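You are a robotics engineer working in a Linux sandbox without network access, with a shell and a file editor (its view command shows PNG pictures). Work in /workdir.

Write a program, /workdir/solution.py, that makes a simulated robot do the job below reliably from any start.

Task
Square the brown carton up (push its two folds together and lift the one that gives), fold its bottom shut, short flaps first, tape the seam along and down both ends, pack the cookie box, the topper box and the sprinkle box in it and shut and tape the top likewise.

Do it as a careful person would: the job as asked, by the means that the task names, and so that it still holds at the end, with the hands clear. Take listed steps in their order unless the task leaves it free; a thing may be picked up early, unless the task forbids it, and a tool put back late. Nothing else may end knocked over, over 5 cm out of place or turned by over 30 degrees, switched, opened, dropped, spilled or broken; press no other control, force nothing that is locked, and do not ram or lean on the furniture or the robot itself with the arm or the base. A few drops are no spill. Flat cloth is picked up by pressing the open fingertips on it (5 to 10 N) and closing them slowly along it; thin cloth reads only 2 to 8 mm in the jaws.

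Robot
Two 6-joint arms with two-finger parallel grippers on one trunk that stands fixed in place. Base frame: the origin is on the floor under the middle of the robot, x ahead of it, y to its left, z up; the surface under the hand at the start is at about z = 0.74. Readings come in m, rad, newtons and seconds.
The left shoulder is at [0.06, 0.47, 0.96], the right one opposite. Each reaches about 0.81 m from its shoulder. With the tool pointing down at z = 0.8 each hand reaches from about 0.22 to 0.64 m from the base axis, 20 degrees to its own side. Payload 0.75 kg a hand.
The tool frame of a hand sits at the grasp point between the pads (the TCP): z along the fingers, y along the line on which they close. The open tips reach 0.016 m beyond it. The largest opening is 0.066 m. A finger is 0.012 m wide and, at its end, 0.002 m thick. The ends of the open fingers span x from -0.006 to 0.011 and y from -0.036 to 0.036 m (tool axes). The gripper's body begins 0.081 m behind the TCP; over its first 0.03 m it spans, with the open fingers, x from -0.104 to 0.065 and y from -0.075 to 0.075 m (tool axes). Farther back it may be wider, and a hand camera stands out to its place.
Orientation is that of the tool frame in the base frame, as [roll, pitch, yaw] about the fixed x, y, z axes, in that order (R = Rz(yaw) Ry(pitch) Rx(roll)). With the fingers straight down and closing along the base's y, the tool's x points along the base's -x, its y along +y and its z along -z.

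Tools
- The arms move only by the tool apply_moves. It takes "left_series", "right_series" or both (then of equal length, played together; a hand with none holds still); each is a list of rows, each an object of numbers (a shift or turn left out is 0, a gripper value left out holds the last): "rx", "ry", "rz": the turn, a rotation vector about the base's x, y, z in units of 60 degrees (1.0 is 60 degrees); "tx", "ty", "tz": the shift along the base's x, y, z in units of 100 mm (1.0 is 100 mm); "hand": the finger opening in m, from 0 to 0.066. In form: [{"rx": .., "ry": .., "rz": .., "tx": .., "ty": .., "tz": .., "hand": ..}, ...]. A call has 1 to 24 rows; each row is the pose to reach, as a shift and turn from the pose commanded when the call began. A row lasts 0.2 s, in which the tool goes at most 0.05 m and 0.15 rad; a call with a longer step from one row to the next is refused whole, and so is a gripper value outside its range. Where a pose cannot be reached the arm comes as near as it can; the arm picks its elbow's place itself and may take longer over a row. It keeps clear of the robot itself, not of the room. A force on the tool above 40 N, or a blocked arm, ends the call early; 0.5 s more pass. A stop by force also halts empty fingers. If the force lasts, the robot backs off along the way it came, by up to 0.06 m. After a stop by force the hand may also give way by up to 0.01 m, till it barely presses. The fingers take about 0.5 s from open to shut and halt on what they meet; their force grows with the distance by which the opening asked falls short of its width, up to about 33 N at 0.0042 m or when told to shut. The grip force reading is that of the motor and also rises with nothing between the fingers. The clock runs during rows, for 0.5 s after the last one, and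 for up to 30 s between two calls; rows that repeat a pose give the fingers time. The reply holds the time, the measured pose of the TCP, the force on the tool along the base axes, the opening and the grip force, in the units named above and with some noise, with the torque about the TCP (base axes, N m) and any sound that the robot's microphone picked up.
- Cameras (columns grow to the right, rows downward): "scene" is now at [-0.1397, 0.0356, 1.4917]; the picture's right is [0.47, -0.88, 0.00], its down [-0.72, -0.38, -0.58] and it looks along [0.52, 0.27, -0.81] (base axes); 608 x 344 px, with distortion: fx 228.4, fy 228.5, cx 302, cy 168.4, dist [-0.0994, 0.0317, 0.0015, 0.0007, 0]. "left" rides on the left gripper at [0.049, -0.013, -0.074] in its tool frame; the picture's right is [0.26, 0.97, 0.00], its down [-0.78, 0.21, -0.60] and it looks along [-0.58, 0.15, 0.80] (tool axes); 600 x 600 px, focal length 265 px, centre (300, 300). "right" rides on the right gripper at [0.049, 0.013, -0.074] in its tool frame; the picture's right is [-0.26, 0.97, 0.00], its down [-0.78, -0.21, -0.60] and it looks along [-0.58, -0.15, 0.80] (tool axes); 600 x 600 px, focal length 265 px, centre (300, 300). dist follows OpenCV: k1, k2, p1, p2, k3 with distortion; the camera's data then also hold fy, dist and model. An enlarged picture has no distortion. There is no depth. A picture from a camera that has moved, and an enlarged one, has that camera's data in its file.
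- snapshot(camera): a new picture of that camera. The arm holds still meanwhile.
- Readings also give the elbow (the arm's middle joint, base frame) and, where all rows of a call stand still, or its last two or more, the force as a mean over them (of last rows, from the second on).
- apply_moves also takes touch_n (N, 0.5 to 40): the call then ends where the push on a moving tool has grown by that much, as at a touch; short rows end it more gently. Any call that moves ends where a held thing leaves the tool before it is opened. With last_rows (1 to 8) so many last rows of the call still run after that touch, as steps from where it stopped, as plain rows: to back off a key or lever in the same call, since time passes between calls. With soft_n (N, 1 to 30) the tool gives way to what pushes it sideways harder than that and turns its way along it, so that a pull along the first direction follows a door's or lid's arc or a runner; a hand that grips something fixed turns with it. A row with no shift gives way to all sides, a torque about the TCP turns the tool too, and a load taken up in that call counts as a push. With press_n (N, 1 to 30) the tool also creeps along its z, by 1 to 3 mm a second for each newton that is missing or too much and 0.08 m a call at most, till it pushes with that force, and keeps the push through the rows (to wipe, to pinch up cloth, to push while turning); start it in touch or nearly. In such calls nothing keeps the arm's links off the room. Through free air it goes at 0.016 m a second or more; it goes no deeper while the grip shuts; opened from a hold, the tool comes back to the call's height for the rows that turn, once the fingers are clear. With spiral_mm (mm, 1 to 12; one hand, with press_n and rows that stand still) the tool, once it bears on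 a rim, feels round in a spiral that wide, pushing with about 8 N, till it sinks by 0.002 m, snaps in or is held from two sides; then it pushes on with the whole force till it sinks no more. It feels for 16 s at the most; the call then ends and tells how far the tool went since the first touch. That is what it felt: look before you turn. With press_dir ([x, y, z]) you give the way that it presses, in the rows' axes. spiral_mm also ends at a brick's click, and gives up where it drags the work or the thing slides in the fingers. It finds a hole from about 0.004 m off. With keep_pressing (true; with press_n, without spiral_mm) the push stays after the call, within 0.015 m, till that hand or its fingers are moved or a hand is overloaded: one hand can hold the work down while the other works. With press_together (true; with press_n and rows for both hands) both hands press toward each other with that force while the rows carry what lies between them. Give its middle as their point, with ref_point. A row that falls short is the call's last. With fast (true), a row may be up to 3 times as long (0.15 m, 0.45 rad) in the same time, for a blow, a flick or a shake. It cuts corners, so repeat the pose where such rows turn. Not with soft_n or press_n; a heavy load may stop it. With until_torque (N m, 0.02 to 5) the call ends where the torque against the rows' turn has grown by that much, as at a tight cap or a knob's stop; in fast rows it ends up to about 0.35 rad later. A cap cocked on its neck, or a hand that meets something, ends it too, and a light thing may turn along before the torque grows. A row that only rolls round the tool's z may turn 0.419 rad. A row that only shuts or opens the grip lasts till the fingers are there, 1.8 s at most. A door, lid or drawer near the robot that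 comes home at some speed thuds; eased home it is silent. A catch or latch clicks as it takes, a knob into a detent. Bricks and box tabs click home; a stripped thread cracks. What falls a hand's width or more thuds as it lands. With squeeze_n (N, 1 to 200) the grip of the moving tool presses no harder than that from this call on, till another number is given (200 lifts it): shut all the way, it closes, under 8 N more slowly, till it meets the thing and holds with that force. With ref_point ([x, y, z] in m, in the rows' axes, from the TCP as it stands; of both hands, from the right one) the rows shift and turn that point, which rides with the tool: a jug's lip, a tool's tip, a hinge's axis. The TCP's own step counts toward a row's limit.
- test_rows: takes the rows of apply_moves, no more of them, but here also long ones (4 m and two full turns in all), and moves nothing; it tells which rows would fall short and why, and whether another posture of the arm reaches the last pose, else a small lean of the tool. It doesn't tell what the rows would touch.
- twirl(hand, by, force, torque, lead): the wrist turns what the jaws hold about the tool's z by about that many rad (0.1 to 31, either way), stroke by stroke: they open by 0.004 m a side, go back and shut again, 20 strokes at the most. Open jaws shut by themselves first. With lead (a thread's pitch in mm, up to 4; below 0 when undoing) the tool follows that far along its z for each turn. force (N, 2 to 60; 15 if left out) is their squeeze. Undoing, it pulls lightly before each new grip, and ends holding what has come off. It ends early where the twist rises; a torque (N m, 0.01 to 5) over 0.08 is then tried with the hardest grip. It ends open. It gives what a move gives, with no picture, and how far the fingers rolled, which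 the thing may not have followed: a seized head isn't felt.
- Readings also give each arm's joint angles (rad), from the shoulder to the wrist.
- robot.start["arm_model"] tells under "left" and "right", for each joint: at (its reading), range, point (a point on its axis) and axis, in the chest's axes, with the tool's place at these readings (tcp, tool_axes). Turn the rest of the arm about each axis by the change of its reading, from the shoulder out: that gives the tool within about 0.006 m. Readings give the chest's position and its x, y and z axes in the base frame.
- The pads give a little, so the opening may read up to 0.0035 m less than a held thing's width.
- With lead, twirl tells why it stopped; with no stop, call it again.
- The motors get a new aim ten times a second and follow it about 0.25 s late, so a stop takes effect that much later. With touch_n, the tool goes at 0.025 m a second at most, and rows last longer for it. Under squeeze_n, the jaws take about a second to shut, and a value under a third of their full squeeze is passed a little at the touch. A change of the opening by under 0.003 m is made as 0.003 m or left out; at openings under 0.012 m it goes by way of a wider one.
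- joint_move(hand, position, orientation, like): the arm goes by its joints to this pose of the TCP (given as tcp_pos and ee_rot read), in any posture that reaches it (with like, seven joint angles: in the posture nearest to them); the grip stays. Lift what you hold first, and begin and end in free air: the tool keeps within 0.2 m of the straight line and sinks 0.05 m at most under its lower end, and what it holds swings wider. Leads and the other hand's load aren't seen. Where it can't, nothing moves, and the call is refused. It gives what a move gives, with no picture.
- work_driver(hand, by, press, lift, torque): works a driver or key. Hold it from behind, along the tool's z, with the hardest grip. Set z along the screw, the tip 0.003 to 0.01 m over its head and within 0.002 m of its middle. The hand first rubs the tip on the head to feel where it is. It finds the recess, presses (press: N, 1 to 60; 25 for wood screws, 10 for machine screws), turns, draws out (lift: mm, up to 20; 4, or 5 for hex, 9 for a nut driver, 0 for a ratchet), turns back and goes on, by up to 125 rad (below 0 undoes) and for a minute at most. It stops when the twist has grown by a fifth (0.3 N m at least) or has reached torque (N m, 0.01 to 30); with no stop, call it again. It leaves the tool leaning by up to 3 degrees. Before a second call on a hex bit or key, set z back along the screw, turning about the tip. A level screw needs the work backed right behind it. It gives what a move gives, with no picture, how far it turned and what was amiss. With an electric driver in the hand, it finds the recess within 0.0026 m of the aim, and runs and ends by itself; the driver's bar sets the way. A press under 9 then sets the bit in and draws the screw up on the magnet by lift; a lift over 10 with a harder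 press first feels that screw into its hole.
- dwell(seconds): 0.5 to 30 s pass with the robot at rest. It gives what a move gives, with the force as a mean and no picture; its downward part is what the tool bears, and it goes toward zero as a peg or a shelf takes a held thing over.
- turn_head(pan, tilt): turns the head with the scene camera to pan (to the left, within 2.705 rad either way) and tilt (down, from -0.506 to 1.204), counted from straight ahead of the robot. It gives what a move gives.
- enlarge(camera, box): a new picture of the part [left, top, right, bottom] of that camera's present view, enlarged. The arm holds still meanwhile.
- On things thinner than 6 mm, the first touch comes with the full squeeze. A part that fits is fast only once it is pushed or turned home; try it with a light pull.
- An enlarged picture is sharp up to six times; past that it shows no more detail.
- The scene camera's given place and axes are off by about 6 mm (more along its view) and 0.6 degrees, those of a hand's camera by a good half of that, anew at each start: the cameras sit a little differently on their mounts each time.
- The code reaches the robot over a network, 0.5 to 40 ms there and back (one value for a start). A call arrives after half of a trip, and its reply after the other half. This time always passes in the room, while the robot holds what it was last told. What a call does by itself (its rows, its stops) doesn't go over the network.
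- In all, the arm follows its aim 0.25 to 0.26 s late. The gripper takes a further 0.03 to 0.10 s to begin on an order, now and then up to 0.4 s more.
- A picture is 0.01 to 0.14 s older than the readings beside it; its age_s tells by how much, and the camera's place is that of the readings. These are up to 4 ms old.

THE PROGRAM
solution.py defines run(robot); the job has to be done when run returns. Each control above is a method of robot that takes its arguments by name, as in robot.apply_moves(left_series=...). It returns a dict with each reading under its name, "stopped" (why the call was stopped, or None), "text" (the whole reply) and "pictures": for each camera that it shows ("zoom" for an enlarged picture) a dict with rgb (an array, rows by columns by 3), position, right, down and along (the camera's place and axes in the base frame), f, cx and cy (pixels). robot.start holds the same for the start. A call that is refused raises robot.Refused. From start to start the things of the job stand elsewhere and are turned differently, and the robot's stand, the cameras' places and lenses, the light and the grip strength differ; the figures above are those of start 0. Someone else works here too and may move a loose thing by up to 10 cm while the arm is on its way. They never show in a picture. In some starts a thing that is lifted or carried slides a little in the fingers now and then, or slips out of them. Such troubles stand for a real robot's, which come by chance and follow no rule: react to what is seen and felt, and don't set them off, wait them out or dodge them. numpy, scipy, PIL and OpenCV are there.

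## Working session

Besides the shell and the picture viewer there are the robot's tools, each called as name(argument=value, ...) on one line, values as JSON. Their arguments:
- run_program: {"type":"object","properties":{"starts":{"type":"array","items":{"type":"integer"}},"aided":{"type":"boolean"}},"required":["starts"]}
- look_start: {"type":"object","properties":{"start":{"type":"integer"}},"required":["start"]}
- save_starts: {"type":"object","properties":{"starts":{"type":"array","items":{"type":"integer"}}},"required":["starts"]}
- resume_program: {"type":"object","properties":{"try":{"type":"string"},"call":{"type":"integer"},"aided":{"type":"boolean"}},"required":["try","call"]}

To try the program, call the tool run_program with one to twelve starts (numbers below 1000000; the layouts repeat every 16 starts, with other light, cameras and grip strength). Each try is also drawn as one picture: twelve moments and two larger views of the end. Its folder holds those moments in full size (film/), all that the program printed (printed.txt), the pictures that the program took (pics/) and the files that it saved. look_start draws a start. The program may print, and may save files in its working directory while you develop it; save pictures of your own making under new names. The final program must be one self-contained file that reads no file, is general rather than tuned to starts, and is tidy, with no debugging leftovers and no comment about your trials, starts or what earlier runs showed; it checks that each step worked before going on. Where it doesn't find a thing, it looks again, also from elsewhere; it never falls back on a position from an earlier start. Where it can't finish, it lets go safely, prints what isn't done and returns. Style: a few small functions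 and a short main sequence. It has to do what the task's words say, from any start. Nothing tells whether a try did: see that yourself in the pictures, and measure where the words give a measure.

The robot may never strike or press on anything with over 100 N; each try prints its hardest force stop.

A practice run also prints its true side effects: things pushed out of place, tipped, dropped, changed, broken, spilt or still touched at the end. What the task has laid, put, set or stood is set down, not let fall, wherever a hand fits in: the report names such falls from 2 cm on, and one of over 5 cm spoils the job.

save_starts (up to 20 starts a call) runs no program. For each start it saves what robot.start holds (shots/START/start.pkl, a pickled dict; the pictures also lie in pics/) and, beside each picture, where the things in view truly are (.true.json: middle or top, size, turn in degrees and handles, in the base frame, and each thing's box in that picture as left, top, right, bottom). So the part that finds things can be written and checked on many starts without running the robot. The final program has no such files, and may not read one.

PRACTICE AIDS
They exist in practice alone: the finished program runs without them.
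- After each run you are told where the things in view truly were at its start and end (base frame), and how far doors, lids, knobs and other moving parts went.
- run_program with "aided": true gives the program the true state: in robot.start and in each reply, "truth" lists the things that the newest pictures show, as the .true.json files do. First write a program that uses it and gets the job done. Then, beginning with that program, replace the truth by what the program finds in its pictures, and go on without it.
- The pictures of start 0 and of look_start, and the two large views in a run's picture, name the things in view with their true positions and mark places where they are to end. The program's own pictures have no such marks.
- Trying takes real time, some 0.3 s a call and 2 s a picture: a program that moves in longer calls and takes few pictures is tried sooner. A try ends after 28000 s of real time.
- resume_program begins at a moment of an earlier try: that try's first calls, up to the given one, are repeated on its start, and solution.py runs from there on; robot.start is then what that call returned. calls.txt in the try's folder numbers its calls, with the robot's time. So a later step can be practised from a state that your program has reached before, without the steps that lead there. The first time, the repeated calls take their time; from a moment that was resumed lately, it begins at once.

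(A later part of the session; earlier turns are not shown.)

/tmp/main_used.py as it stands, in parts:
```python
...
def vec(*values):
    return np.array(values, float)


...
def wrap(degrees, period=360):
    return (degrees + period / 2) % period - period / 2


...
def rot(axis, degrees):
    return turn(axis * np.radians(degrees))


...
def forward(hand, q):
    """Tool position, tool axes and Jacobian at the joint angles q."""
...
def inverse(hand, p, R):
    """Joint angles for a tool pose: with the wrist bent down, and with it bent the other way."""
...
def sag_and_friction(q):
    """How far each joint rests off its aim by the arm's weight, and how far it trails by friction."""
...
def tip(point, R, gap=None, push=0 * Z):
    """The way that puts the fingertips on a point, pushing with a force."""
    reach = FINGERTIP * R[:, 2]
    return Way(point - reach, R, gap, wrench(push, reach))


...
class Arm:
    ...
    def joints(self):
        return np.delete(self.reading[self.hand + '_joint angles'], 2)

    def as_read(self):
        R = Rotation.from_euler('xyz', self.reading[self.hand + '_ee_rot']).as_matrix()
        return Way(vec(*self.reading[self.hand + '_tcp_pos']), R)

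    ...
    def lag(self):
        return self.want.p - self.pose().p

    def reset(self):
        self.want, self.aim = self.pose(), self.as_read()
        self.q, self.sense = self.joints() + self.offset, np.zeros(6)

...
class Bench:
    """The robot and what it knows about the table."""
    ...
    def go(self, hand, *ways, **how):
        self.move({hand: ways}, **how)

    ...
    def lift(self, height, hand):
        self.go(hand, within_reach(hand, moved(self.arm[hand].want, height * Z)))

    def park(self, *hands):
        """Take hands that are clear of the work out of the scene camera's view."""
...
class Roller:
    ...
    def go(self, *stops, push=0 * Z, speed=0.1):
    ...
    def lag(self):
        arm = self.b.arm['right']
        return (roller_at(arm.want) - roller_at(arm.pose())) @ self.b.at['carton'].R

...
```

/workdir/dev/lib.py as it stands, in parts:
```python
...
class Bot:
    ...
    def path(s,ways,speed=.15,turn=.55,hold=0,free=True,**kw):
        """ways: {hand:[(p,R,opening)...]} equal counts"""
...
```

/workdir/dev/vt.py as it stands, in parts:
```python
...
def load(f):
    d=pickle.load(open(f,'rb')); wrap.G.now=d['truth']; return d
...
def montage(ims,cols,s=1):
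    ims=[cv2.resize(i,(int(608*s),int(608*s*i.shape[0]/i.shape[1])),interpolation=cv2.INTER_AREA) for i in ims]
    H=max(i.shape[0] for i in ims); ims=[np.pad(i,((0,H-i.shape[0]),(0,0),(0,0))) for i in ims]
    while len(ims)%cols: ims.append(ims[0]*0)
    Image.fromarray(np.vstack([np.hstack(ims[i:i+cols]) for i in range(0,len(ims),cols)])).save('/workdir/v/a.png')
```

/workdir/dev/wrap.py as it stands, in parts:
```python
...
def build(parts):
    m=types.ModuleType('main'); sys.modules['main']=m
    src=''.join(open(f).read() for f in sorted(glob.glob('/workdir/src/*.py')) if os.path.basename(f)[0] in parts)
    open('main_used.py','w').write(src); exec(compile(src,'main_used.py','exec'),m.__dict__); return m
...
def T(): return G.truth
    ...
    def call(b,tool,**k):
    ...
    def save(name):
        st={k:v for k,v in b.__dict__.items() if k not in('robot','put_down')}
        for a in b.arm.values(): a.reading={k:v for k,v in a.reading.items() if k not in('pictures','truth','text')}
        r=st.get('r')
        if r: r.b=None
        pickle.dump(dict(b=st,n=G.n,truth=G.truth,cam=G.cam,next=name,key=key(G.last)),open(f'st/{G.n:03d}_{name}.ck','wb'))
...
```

View /workdir/runs/074_start1001/film.png

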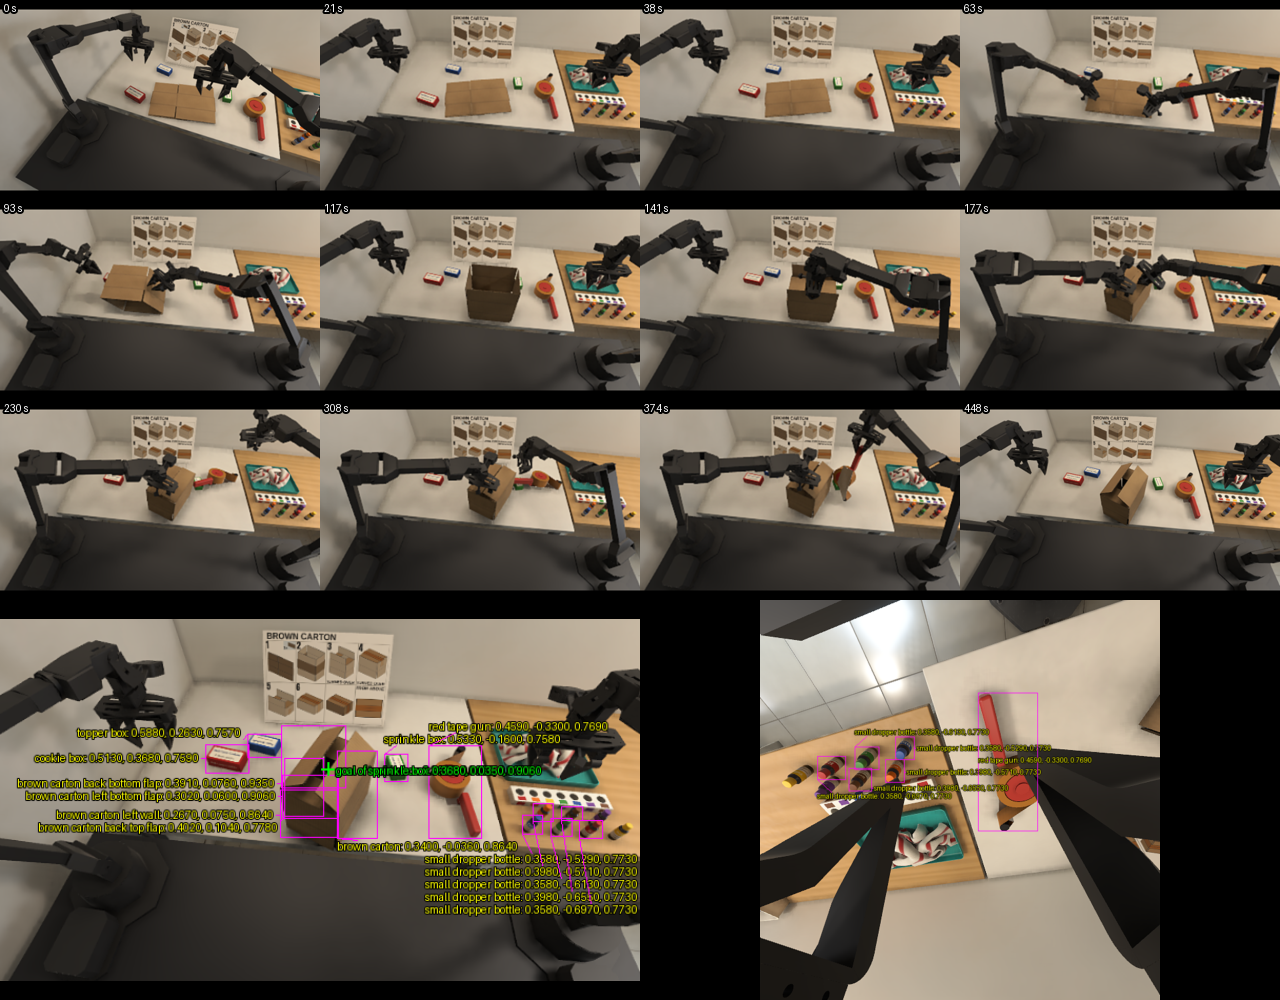

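View /workdir/runs/074_start1006/film.png

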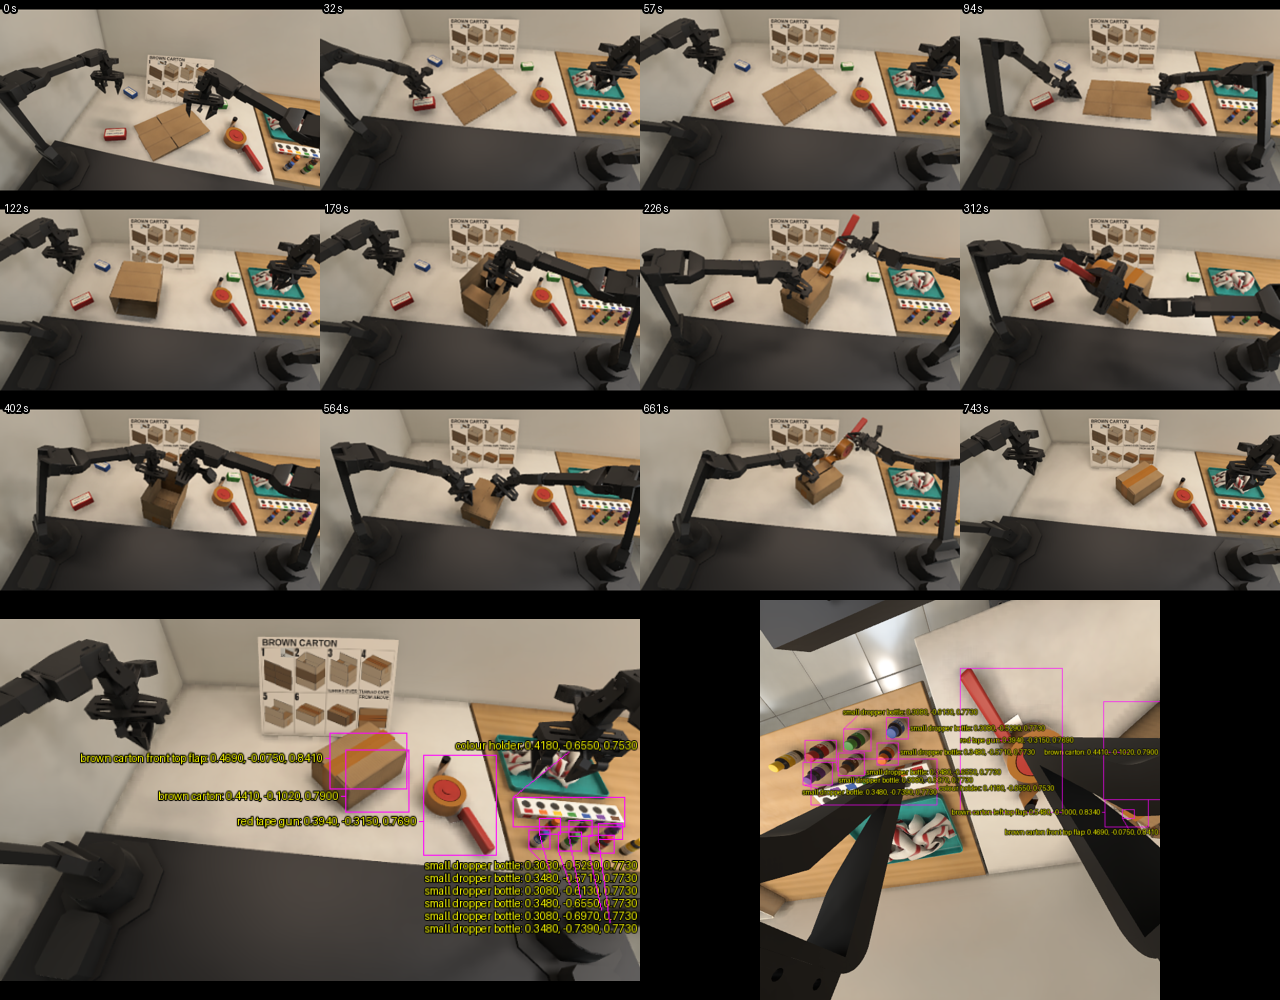

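```bash
cd /workdir; cat > dev/pv.py <<'EOF'
import sys,glob,cv2,numpy as np
from PIL import Image
# pv cols scale gamma run:pattern... : montage of pics/*.png
cols,s,g=int(sys.argv[1]),float(sys.argv[2]),float(sys.argv[3]); ims=[]
for p in sys.argv[4:]:
    r,ks=p.split(':')
    for k in ks.split(','):
      fs=sorted(glob.glob(f'/workdir/runs/{r}/pics/*.png'))
      for f in ([fs[int(k)]] if k[0]=='-' else sorted(glob.glob(f'/workdir/runs/{r}/pics/{k}*.png'))):
        im=np.array(Image.open(f).convert('RGB')); im=((im/255.)**g*255).astype('uint8')
        if im.shape[0]==im.shape[1]: im=im[130:470]
        im=cv2.resize(im,(int(608*s),int(344*s)),interpolation=cv2.INTER_AREA)
        cv2.putText(im,f.split('/')[-3][9:]+' '+f.split('/')[-1][:-4],(2,12),0,.4,(0,0,255)); ims.append(im)
while len(ims)%cols: ims.append(ims[0]*0)
Image.fromarray(np.vstack([np.hstack(ims[i:i+cols]) for i in range(0,len(ims),cols)])).save('/workdir/v/a.png')
EOF
python dev/pv.py 3 0.75 0.8 074_start1001:128,130,135,143,145,156,167,175,177,187,195,206,219,224,234; sed -n '108,125p' runs/074_start1001/calls.txt | tr '\n' '|'; cat runs/074_start1001/printed.txt | cut -c1-100
```

```text
108 190.1 s apply_moves|109 190.1 s enlarge|110 192.2 s apply_moves|111 193.5 s apply_moves|112 197.2 s apply_moves|113 198.1 s apply_moves|114 199.1 s apply_moves|115 203.1 s joint_move|116 203.2 s enlarge|117 204.7 s apply_moves|118 204.7 s enlarge|119 216.8 s apply_moves|120 218.7 s apply_moves|121 221.7 s apply_moves|122 227.0 s apply_moves|123 229.5 s apply_moves|124 230.7 s apply_moves|125 231.8 s apply_moves|Trouble: stopped in row 13 (right hand): the held thing left the tool; the commanded pose is now the
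Trouble: stopped in row 7 (right hand): the force on the tool passed its limit at 50 N (the readings
Trouble: stopped in row 7 (right hand): the force on the tool passed its limit at 43 N (the readings
Trouble: stopped in row 3 (right hand): the force on the tool passed its limit at 41 N (the readings
Trouble: the roller finds nothing to bear on
Not done: tape the bottom; put the gun down; lay the carton on its end; stand it on its bottom; spre
```

View /workdir/v/a.png

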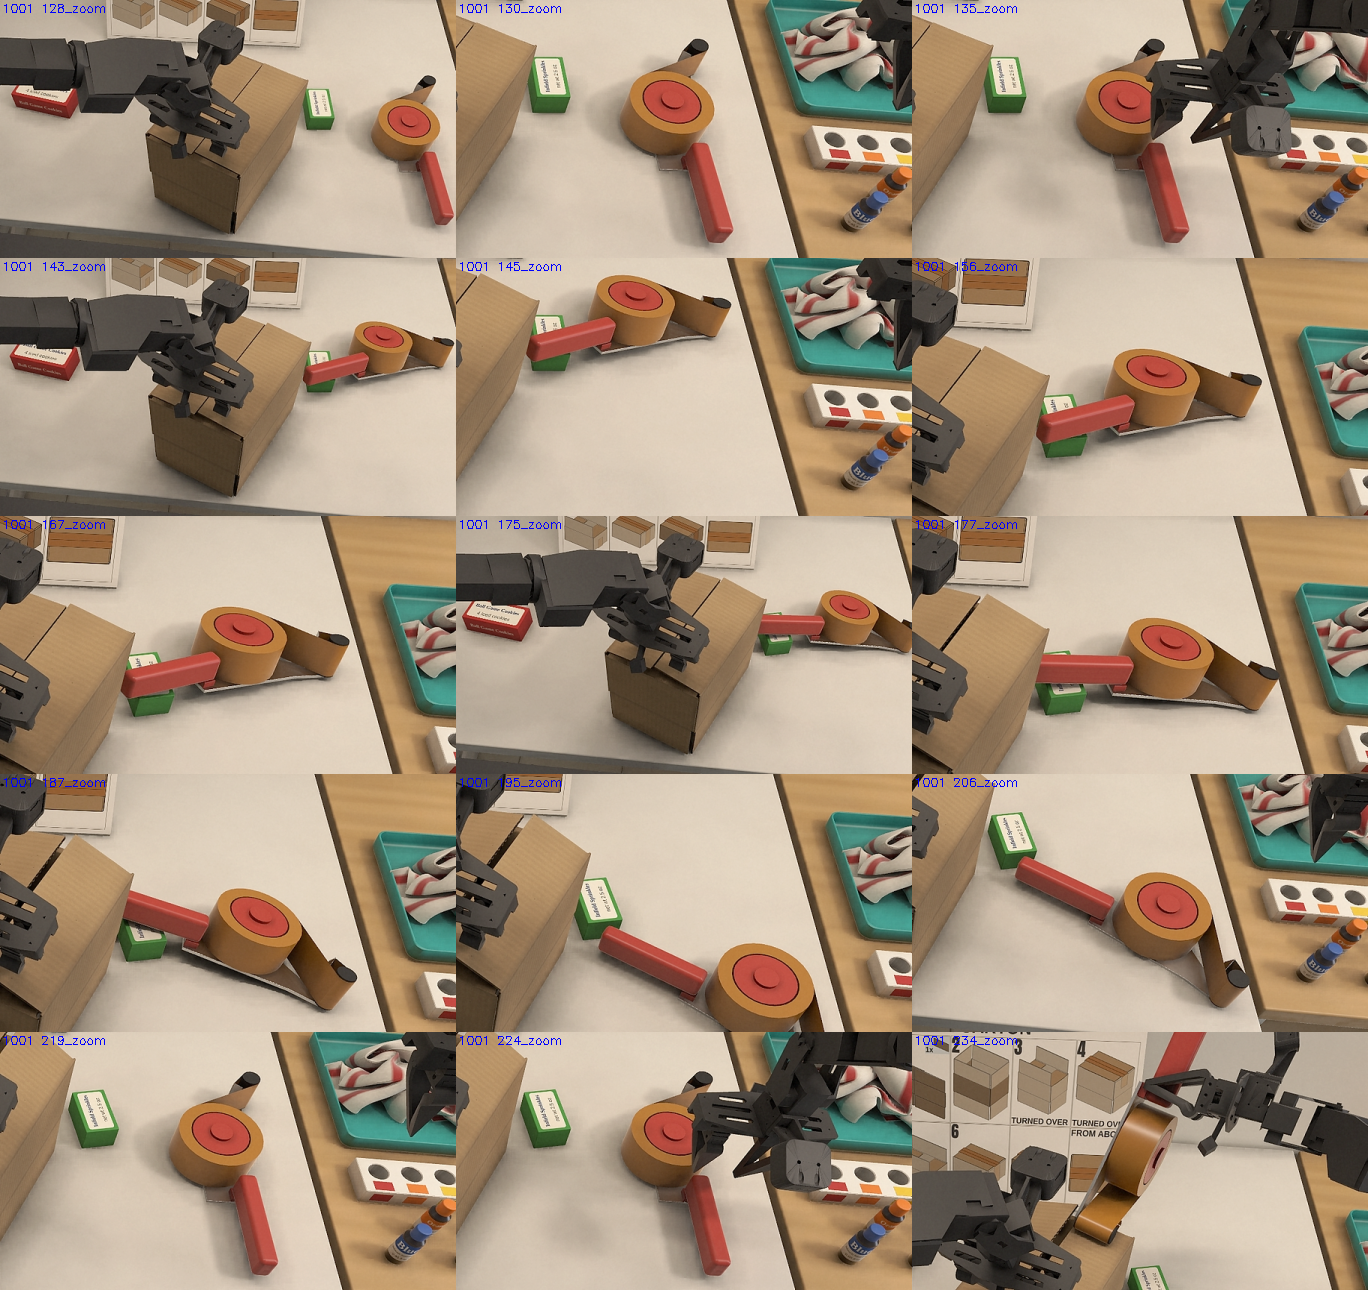

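```bash
cd /workdir; ls runs/074_start1006/pics | grep png | tail -22 | tr '\n' ' '; sed -n '335,423p' runs/074_start1006/calls.txt | sed 's/apply_moves/am/; s/ s / /' | tr '\n' '|'; python dev/pv.py 3 0.75 0.8 074_start1006:-15,-14,-13,-12,-11,-10,-9,-8,-7,-6,-5,-4,-3,-2,-1
```

```text
306_left.png 319_left.png 322_zoom.png 323_zoom.png 325_right.png 338_right.png 341_zoom.png 360_zoom.png 367_zoom.png 368_zoom.png 370_zoom.png 375_zoom.png 390_zoom.png 392_zoom.png 397_zoom.png 408_zoom.png 424_zoom.png 441_zoom.png 468_zoom.png 469_zoom.png 471_right.png 473_zoom.png 335 607.7 am|336 611.6 am|337 612.9 am|338 614.0 am|339 618.5 joint_move|340 619.8 am|341 620.5 am|342 621.2 am|343 622.0 am|344 622.0 enlarge|345 624.5 am|346 624.5 enlarge|347 626.7 am|348 630.9 joint_move|349 631.8 am|350 631.8 enlarge|351 634.0 am|352 635.3 am|353 638.6 am|354 641.5 am|355 643.2 am|356 645.3 am|357 646.0 am|358 646.7 am|359 647.4 am|360 648.1 am|361 648.1 enlarge|362 650.3 am|363 652.8 am|364 653.5 am|365 654.5 am|366 655.2 am|367 656.1 am|368 657.5 am|369 660.8 am|370 661.7 am|371 663.8 am|372 664.5 am|373 665.2 am|374 665.9 am|375 666.6 am|376 666.6 enlarge|377 668.7 am|378 669.6 am|379 670.5 am|380 672.2 am|381 673.7 am|382 674.6 am|383 676.0 am|384 677.3 am|385 678.8 am|386 681.1 am|387 683.0 am|388 684.3 am|389 685.6 am|390 687.5 am|391 689.8 am|392 691.9 am|393 691.9 enlarge|394 694.5 am|395 696.8 am|396 698.1 am|397 698.9 am|398 699.8 am|399 700.5 am|400 701.2 am|401 702.5 am|402 703.4 am|403 704.7 am|404 705.6 am|405 707.1 am|406 708.0 am|407 709.1 am|408 712.1 am|409 713.0 am|410 715.1 am|411 719.6 am|412 723.5 am|413 724.8 am|414 725.9 am|415 730.4 joint_move|416 731.7 am|417 734.8 am|418 734.8 enlarge|419 736.4 enlarge|420 739.4 am|421 739.4 snapshot|422 742.5 am|423 742.8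 enlarge|
```

View /workdir/v/a.png

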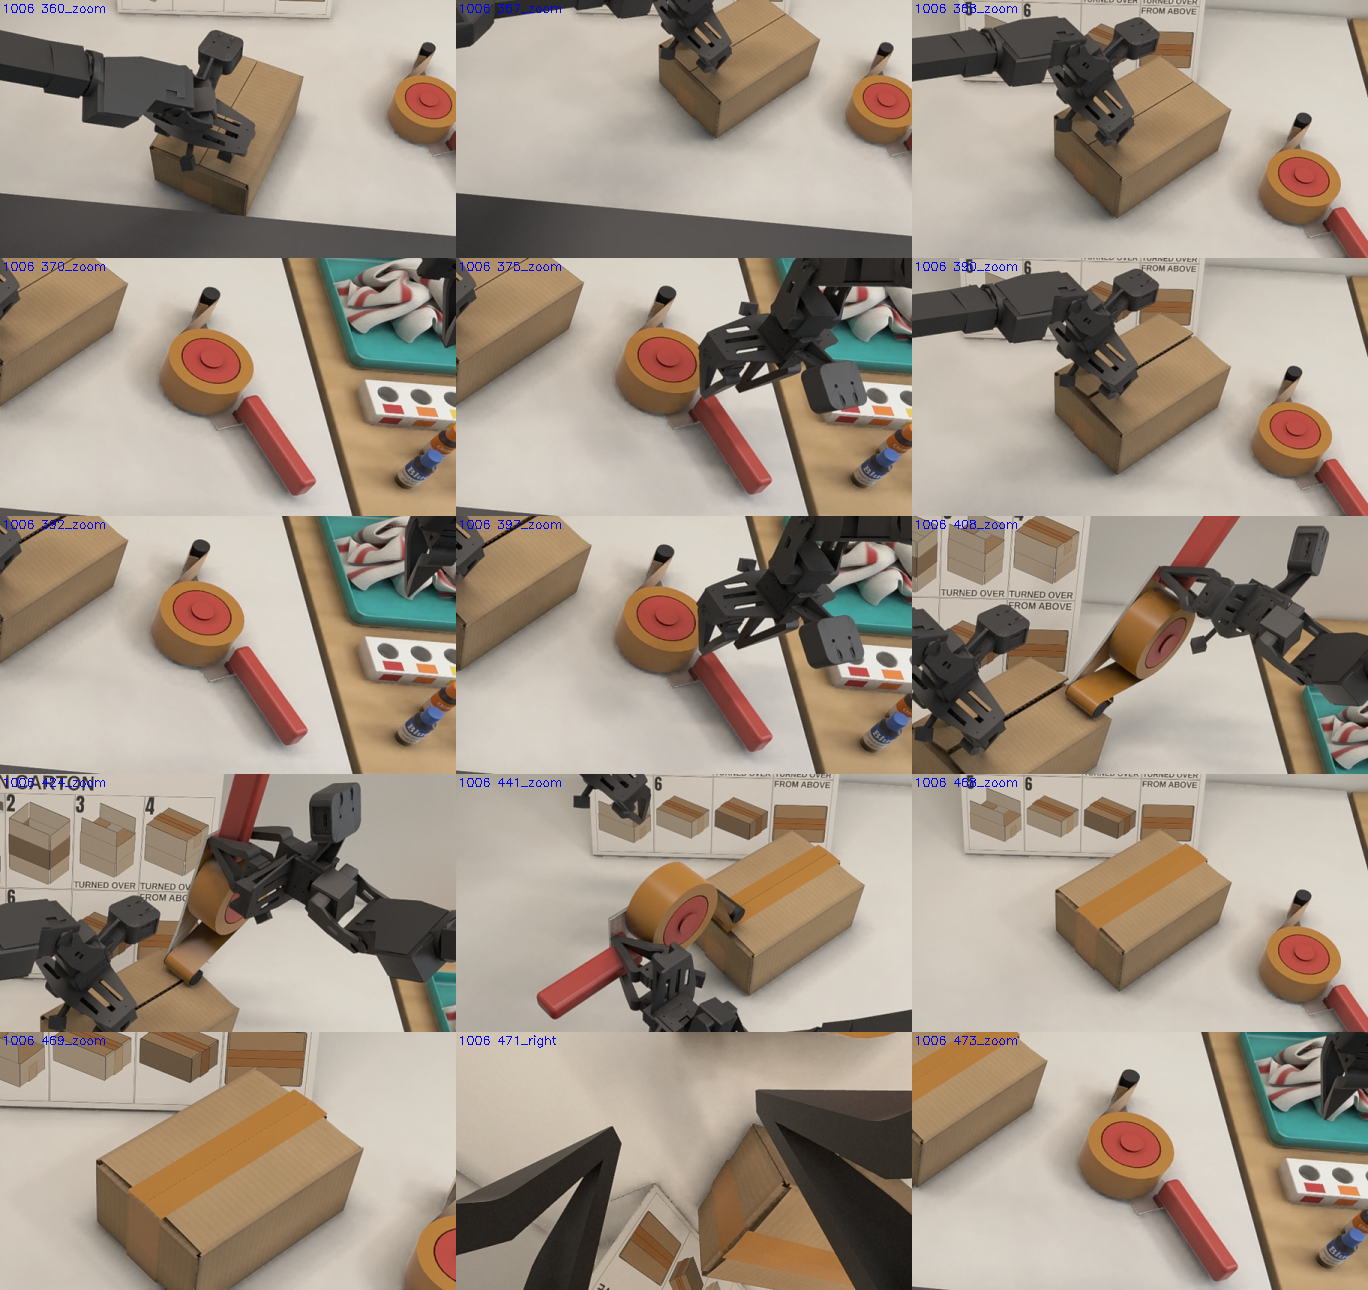

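```bash
cd /workdir; sed -n '324,337p' runs/074_start1006/calls.txt | sed 's/apply_moves/am/; s/ s / /' | tr '\n' '|'; cp solution.py final_074.py; cat > solution.py <<'EOF'
import sys; sys.path.insert(0,'/workdir/dev')
import wrap,numpy as np
def run(robot):
    m=wrap.build('abcdefg'); m.note=m.seen=lambda *a:None
    b=m.Bench(robot); b.park(); vec,Z=m.vec,m.Z
    def show(tag):
        r=b.robot.dwell(seconds=1); a=b.arm['left']; a.reading=r
        q=a.joints(); J=m.forward('left',q)[2]; w=np.concatenate([r['left_ft_force'],r['left_wrist_torque']]); sag,fr=m.sag_and_friction(q)
        qa=min(m.inverse('left',a.aim.p,a.aim.R),key=lambda o:abs(o-q).sum()); qr=min(m.inverse('left',a.as_read().p,a.as_read().R),key=lambda o:abs(o-q).sum())
        print(tag,'F',np.round(w,2),'lag',np.round(a.lag()*1000,1),'\n   aim-q+sag',np.round((qa-qr+sag)*1000,1),'from F',np.round(-J.T@w/m.STIFFNESS*1000,1))
    def press(f):
        b.go('left',m.tip(vec(.33,.4,.74),m.rot(m.Y,-20)@m.DOWN,0,-f*Z),speed=.06,touching=True)
    b.go('left',m.tip(vec(.33,.4,.85),m.rot(m.Y,-20)@m.DOWN,0),m.tip(vec(.33,.4,.76),m.rot(m.Y,-20)@m.DOWN,0)); show('free')
    press(13); show('pressed')
    b.call('turn_head',pan=.2,tilt=.9); show('head')
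    b.call('turn_head',pan=.6,tilt=.9); show('head')
    b.call('snapshot',camera='left'); show('snap')
    P=vec(.33,-.17,.74)
    b.go('right',m.tip(P+.1*Z,m.DOWN,0),m.tip(P+.02*Z,m.DOWN,0)); show('right near')
    try: b.go('right',m.tip(P-.04*Z,m.DOWN,0),speed=.03,touching=True)
    except m.Trouble as t: print(t); b.arm['right'].reset()
    show('stop')
    b.lift(.1,'right'); show('after')
    press(13); show('pressed again')
    b.arm['left'].reset(); press(13); show('reset, pressed')
    b.lift(.1,'left'); show('free')
EOF
```

```text
324 587.4 am|325 587.4 enlarge|326 589.6 am|327 593.7 joint_move|328 594.6 am|329 594.6 enlarge|330 597.1 am|331 598.4 am|332 599.3 am|333 600.4 am|334 605.8 am|335 607.7 am|336 611.6 am|337 612.9 am|
```

run_program(starts=[12], aided=true)

```text
start 12: the program ran to its end; ended at 36 s after 23 calls; force stops 1, the hardest at 53 N; side effects: none; picture: runs/075_start12/film.png
truly, at the start (base frame, m): cookie box middle [0.378, 0.411, 0.759], turned -59.0 degrees; brown carton inside top [0.441, 0.164, 0.818], turned -118.0 degrees; topper box middle [0.621, 0.363, 0.757], turned -39.0 degrees; sprinkle box middle [0.548, -0.12, 0.758], turned 45.0 degrees; brown carton back wall middle [0.409, 0.012, 0.751], turned to 178.0 degrees (shut 90.0, open 0.0); brown carton back bottom flap middle [0.333, 0.052, 0.751], turned to 0.0 degrees (shut 90.0, open 0.0); brown carton back top flap middle [0.486, -0.028, 0.751], turned to 0.0 degrees (shut 90.0, open 0.0); brown carton left bottom flap middle [0.422, 0.214, 0.748], turned to 0.0 degrees (shut 90.0, open 0.0); brown carton front bottom flap middle [0.402, 0.184, 0.742], turned to 0.0 degrees (shut 90.0, open 0.0); brown carton left wall middle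 [0.495, 0.176, 0.748], turned to 2.0 degrees (shut 90.0, open 0.0); brown carton front top flap middle [0.555, 0.105, 0.742], turned to 0.0 degrees (shut 90.0, open 0.0); brown carton left top flap middle [0.568, 0.138, 0.748], turned to 0.0 degrees (shut 90.0, open 0.0); red tape gun middle [0.438, -0.314, 0.769], turned 18.0 degrees
truly, at the end (base frame, m): brown carton middle [0.478, 0.145, 0.742], turned -118.0 degrees; cookie box middle [0.378, 0.411, 0.759], turned -59.0 degrees; brown carton inside top [0.441, 0.164, 0.818], turned -118.0 degrees; topper box middle [0.621, 0.363, 0.757], turned -39.0 degrees; sprinkle box middle [0.548, -0.12, 0.758], turned 45.0 degrees; brown carton right wall middle [0.393, -0.02, 0.744], turned to 2.0 degrees (shut 90.0, open 0.0); brown carton right top flap middle [0.466, -0.058, 0.744], turned to -0.0 degrees (shut 90.0, open 0.0); red tape gun middle [0.438, -0.314, 0.769], turned 18.0 degrees; brown carton right bottom flap middle [0.32, 0.019, 0.744], turned to -0.0 degrees (shut 90.0, open 0.0); brown carton back wall middle [0.409, 0.012, 0.751], turned to 178.0 degrees (shut 90.0, open 0.0); brown carton left bottom flap middle [0.422, 0.214, 0.748], turned to 0.0 degrees (shut 90.0, open 0.0); brown carton back top flap middle [0.486, -0.028, 0.751], turned to 0.0 degrees (shut 90.0, open 0.0); brown carton back bottom flap middle [0.333, 0.052, 0.751], turned to 0.0 degrees (shut 90.0, open 0.0); brown carton front bottom flap middle [0.402, 0.184, 0.742], turned to 0.0 degrees (shut 90.0, open 0.0); brown carton left wall middle [0.495, 0.176, 0.748], turned to 2.0 degrees (shut 90.0, open 0.0); brown carton left top flap middle [0.568, 0.138, 0.748], turned to 0.0 degrees (shut 90.0, open 0.0)
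truly, parts that move: brown carton back wall turns from 90 (shut) to 0 (open) degrees: 178 at the start, 178 to 178 on the way, 178 at the end; brown carton back bottom flap turns from 90 (shut) to 0 (open) degrees: 0 at the start, 0 to 0 on the way, 0 at the end; brown carton back top flap turns from 90 (shut) to 0 (open) degrees: 0 at the start, 0 to 0 on the way, 0 at the end; brown carton left bottom flap turns from 90 (shut) to 0 (open) degrees: 0 at the start, 0 to 0 on the way, 0 at the end; brown carton front bottom flap turns from 90 (shut) to 0 (open) degrees: 0 at the start, 0 to 0 on the way, 0 at the end; brown carton left wall turns from 90 (shut) to 0 (open) degrees: 2 at the start, 2 to 2 on the way, 2 at the end; brown carton front top flap turns from 90 (shut) to 0 (open) degrees: 0 at the start, 0 to 0 on the way, 0 at the end; brown carton left top flap turns from 90 (shut) to 0 (open) degrees: 0 at the start, 0 to 0 on the way, 0 at the end
free F [-0.6   1.    0.7   0.06  0.02  0.  ] lag [ 0.   1.  -3.3] 
   aim-q+sag [  2.5  11.5   5.9  62.3  -2.1 -53.4] from F [ 2.5 -0.  -1.4  0.1 -3.1  1.1]
pressed F [-14.     5.    28.1    0.12   0.27   0.04] lag [ 4.7 -0.1 -1.4] 
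   aim-q+sag [  3.2  31.3  -8.7  67.8  -7.4 -63.7] from F [  4.   14.1 -14.5  -5.    4.4   0.1]
head F [-13.4    6.1   28.1    0.13   0.24   0.04] lag [ 4.7 -0.1 -1.4] 
   aim-q+sag [  3.8  31.4  -8.8  73.7  -7.  -67.1] from F [  7.6  14.3 -14.   -5.4   1.    0.2]
head F [-15.     7.    26.8    0.12   0.2   -0.01] lag [ 4.7 -0.1 -1.4] 
   aim-q+sag [  3.2  31.3  -8.7  67.8  -7.4 -63.7] from F [  8.4  12.  -18.   -5.4   4.2   2.4]
snap F [-13.9    6.6   27.6    0.14   0.22   0.01] lag [ 4.7 -0.1 -1.4] 
   aim-q+sag [  3.2  31.3  -8.7  67.8  -7.4 -63.7] from F [  8.3  13.4 -15.4  -5.1   1.6   1.8]
right near F [-14.3    5.7   28.3    0.11   0.23   0.01] lag [ 4.6  0.  -1.4] 
   aim-q+sag [  4.1  31.3  -8.6  77.4  -6.6 -74.2] from F [  5.4  14.  -15.2  -4.8   3.5   1.3]
stopped in row 8 (right hand): the force on the tool passed its limit at 53 N (the readings are from after the stop); the commanded pose is now the measured one
stop F [-3.8   2.    6.1  -0.01  0.13  0.02] lag [ 4.9 -0.  -1.8] 
   aim-q+sag [  1.7  33.5  -9.2  52.1  -7.1 -56.9] from F [ 3.   2.2 -5.3 -2.5  2.4 -1.2]
after F [-2.6   0.7   6.   -0.04  0.12  0.03] lag [ 5.   0.1 -1.8] 
   aim-q+sag [  1.1  33.5  -9.4  51.6  -7.3 -57. ] from F [ 0.3  3.2 -2.3 -1.7  1.7 -2.1]
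pressed again F [-2.4   1.2   4.3  -0.05  0.13  0.01] lag [ 5.   0.1 -1.8] 
   aim-q+sag [  1.1  33.5  -9.4  51.6  -7.3 -57. ] from F [ 1.7  1.7 -3.2 -1.8  2.1 -1.4]
reset, pressed F [-11.7    3.5   17.7    0.07   0.15  -0.01] lag [-1.1  2.6 -1.6] 
   aim-q+sag [ -5.4  24.7   0.1  19.3   0.6 -20.4] from F [  0.8   7.4 -14.1  -3.3   7.9   1.6]
free F [-0.3  -1.2  -3.8   0.   -0.09  0.03] lag [-5.6  1.6 -4.2] 
   aim-q+sag [-1.9 -1.1 -8.1 -1.3  5.4  0.3] from F [-3.5 -3.2 -3.6 -3.8 -1.1 -1.4]
```

```bash
cd /workdir; cp final_074.py solution.py; python - <<'EOF'
import pickle,glob,numpy as np
for r,lo in(('073_start61',405),('073_start60',360)):
  for f in sorted(glob.glob(f'runs/{r}/see/*z.pkl')):
    n=int(f.split('/')[-1][:3])
    if lo<n<lo+100:
        d=pickle.load(open(f,'rb'))['read']; print(n,d['left_ft_force'],d['left_tcp_pos'],end=' | ')
  print()
EOF
sed -n '219,250p' runs/073_start61/log.txt | grep -v "see\[" | cut -c1-200
```

```text
410 [-3.0, 4.6, 12.6] [0.4507, 0.0475, 0.8564] | 411 [-3.0, 4.6, 12.6] [0.4507, 0.0475, 0.8564] | 413 [-3.0, 4.2, 13.1] [0.4502, 0.0482, 0.8566] | 417 [-4.0, 3.0, 12.0] [0.4503, 0.0482, 0.8566] | 426 [0.1, 0.4, 5.0] [0.4509, 0.0477, 0.859] | 428 [2.4, -2.5, 8.1] [0.4517, 0.0475, 0.862] | 432 [2.1, -1.4, 8.5] [0.4512, 0.0476, 0.8612] | 433 [2.1, -1.4, 8.5] [0.4512, 0.0476, 0.8612] | 438 [2.6, -2.1, 9.2] [0.4511, 0.0478, 0.8608] | 443 [2.3, -2.8, 9.4] [0.4511, 0.0477, 0.8605] | 449 [2.2, -1.7, 8.4] [0.451, 0.0478, 0.8603] | 451 [0.8, -0.6, 8.2] [0.451, 0.048, 0.8598] | 452 [0.8, -0.6, 8.2] [0.451, 0.048, 0.8598] | 457 [1.3, -1.3, 8.4] [0.451, 0.0481, 0.8597] | 462 [0.1, -1.7, 8.9] [0.451, 0.0481, 0.8596] | 468 [1.3, -0.5, 8.5] [0.451, 0.0481, 0.8596] | 470 [6.8, -5.5, 5.5] [0.4505, 0.0487, 0.8595] | 471 [6.8, -5.5, 5.5] [0.4505,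 0.0487, 0.8595] | 476 [4.3, -2.9, 5.8] [0.4501, 0.0492, 0.8608] | 481 [2.8, -2.2, 6.0] [0.45, 0.0492, 0.8611] | 487 [2.5, -2.1, 4.8] [0.4499, 0.0493, 0.8613] | 489 [-1.0, 1.5, 4.7] [0.4498, 0.0492, 0.8617] | 490 [-1.0, 1.5, 4.7] [0.4498, 0.0492, 0.8617] | 495 [0.5, 1.0, 5.8] [0.4497, 0.0492, 0.862] | 500 [0.3, 0.3, 6.3] [0.4497, 0.0492, 0.862] | 
362 [4.0, -2.8, 0.1] [0.5467, 0.159, 0.9377] | 387 [3.7, -0.6, 1.3] [0.3036, 0.3954, 1.0332] | 388 [3.7, -0.6, 1.3] [0.3036, 0.3954, 1.0332] | 392 [2.2, 0.1, 0.9] [0.3018, 0.396, 1.0328] | 
  !! 422 stopped in row 4 (right hand): the held thing left the tool; the commanded pose is now the measured one {}
Trouble: stopped in row 4 (right hand): the held thing left the tool; the commanded pose is now the measured one
[422 777s] trouble: Bb90 Bt87 Bw88 fb90 ft89 lb90 lt91 lw92 rb90 rt90 rw92 c=[502 -13 790] y-43 t0 l[0 0 0]w60 r[0 0 0]w0 
[426 781s] top shut: Bb90 Bt85 Bw88 fb90 ft88 lb90 lt91 lw92 rb90 rt90 rw92 c=[502 -13 790] y-43 t0 l[0 0 -1]w60 
Trouble: the gun is nowhere to be seen
[445 831s] trouble: Bt83 Bw88 fb90 ft86 lt91 lw92 rt90 rw92 c=[501 -13 790] y-43 t0 l[0 0 -5]w60 
[449 837s] top shut: Bt83 Bw88 fb90 ft86 lb90 lt91 lw92 rt90 rw92 c=[501 -13 790] y-43 t0 l[0 0 -5]w60 
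```

```bash
cd /workdir; for r in runs/07[13]_*; do echo -n "${r:5}: "; grep -hE "gun gripped|reared" $r/log.txt | sed 's/.* r\[/[/' | tr -d '\n'; echo; done | cut -c1-200; grep -h "passed its limit" runs/06[5-9]*/log.txt runs/07*/log.txt | grep -v Trouble | cut -c1-100 | head -20
```

```text
071_start13: [1 -1 0]w27 [-3 1 0]w22 [1 0 2]w28 [0 -1 0]w22 [1 -1 0]w27 [-1 0 1]w22 [0 0 0]w28 [0 -1 1]w22 
071_start24: [1 1 1]w23 [1 0 3]w22 [0 0 0]w23 [1 0 3]w22 [1 0 1]w23 [1 1 3]w22 [2 0 1]w23 [0 0 3]w22 
071_start29: [1 1 0]w23 [2 0 4]w22 [1 0 0]w23 [-1 2 3]w22 
071_start39: [0 2 0]w20 [-2 4 2]w20 [2 0 -1]w21 [-1 2 1]w20 [-1 2 -1]w21 [0 4 3]w21 
071_start42: [2 -1 -1]w23 [1 2 3]w22 [1 1 -1]w23 [1 1 3]w22 [0 1 1]w23 [0 -1 5]w22 
071_start44: [1 0 0]w23 [0 1 4]w22 [1 1 1]w27 [0 0 2]w22 
071_start47: [0 1 1]w23 [0 1 2]w22 [1 1 1]w23 [1 1 3]w22 
071_start50: [3 -1 0]w27 [-1 3 0]w22 [1 0 0]w27 [-2 0 1]w22 [0 0 0]w27 [0 0 1]w22 [0 -1 0]w27 [-2 2 1]w22 
071_start51: [0 -2 -1]w22 [-1 3 3]w22 [0 -1 0]w23 [0 3 3]w22 
071_start52: [2 1 2]w26 [1 0 2]w22 [1 1 1]w22 [-1 -1 2]w22 
071_start53: [1 0 1]w23 [1 0 3]w22 [-1 0 1]w23 [1 0 3]w22 
071_start54: [0 0 -1]w22 [0 1 2]w22 [1 1 1]w27 [-1 1 1]w22 
073_start13: [0 -1 1]w23 [-1 1 1]w22 [0 -1 1]w27 [-1 -1 1]w22 [1 0 0]w23 [-2 2 1]w22 [2 0 1]w23 [-2 2 0]w22 [2 0 0]w23 [0 -1 2]w22 [2 -2 2]w28 [-1 2 0]w22 
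073_start24: [2 1 1]w23 [1 0 3]w22 [1 0 1]w23 [0 0 4]w22 [1 0 0]w23 [0 1 3]w22 
073_start39: [1 -1 2]w27 [0 2 1]w22 [1 0 0]w23 [0 0 3]w22 [1 0 0]w23 [0 0 3]w22 
073_start46: [2 0 1]w28 [-1 2 1]w22 [0 -2 1]w28 [0 3 2]w22 
073_start48: [3 0 2]w27 [-1 3 1]w22 [1 1 2]w27 [1 0 2]w22 
073_start50: [2 -1 1]w27 [-2 3 1]w22 [2 -2 0]w27 [-1 2 2]w22 
073_start52: [0 0 0]w23 [0 0 4]w22 [1 1 1]w23 [1 -2 4]w22 
073_start57: [2 0 -1]w23 [1 1 4]w22 [0 1 1]w23 [3 1 3]w22 
073_start58: [2 -1 1]w23 [0 4 4]w22 [2 1 1]w23 [1 0 5]w22 
073_start60: [0 -2 1]w22 [0 2 0]w22 [1 2 0]w23 [0 -1 1]w22 
073_start61: [2 -1 1]w27 [-1 2 -1]w22 [1 -1 1]w27 [-3 1 0]w22 [0 -1 0]w23 [-1 0 0]w22 [-1 -1 0]w23 [0 0 2]w22 [1 -2 0]w23 [-2 3 1]w22 
073_start63: [0 0 0]w23 [0 0 3]w22 [-1 0 1]w28 [2 -1 2]w22 
  !! 369 stopped in row 3 (right hand): the force on the tool passed its limit at 40 N (the readings
  !! 420 stopped in row 3 (right hand): the force on the tool passed its limit at 40 N (the readings
  !! 423 stopped in row 2 (right hand): the force on the tool passed its limit at 40 N (the readings
  !! 400 stopped in row 3 (right hand): the force on the tool passed its limit at 46 N (the readings
  !! 220 stopped in row 9 (left hand): the force on the tool passed its limit at 40 N (the readings 
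  !! 30 stopped in row 7 (right hand): the force on the tool passed its limit at 55 N (the readings 
  !! 30 stopped in row 7 (right hand): the force on the tool passed its limit at 49 N (the readings 
  !! 77 stopped in row 24 (right hand): the force on the tool passed its limit at 42 N (the readings
  !! 42 stopped in row 23 (right hand): the force on the tool passed its limit at 43 N (the readings
  !! 51 stopped in row 7 (right hand): the force on the tool passed its limit at 77 N (the readings 
  !! 309 stopped in row 3 (right hand): the force on the tool passed its limit at 40 N (the readings
  !! 314 stopped in row 3 (left hand): the force on the tool passed its limit at 58 N (the readings 
  !! 76 stopped in row 7 (right hand): the force on the tool passed its limit at 45 N (the readings 
  !! 85 stopped in row 7 (right hand): the force on the tool passed its limit at 46 N (the readings 
  !! 94 stopped in row 7 (right hand): the force on the tool passed its limit at 44 N (the readings 
  !! 103 stopped in row 7 (right hand): the force on the tool passed its limit at 50 N (the readings
  !! 48 stopped in row 3 (left hand): the force on the tool passed its limit at 40 N (the readings a
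```

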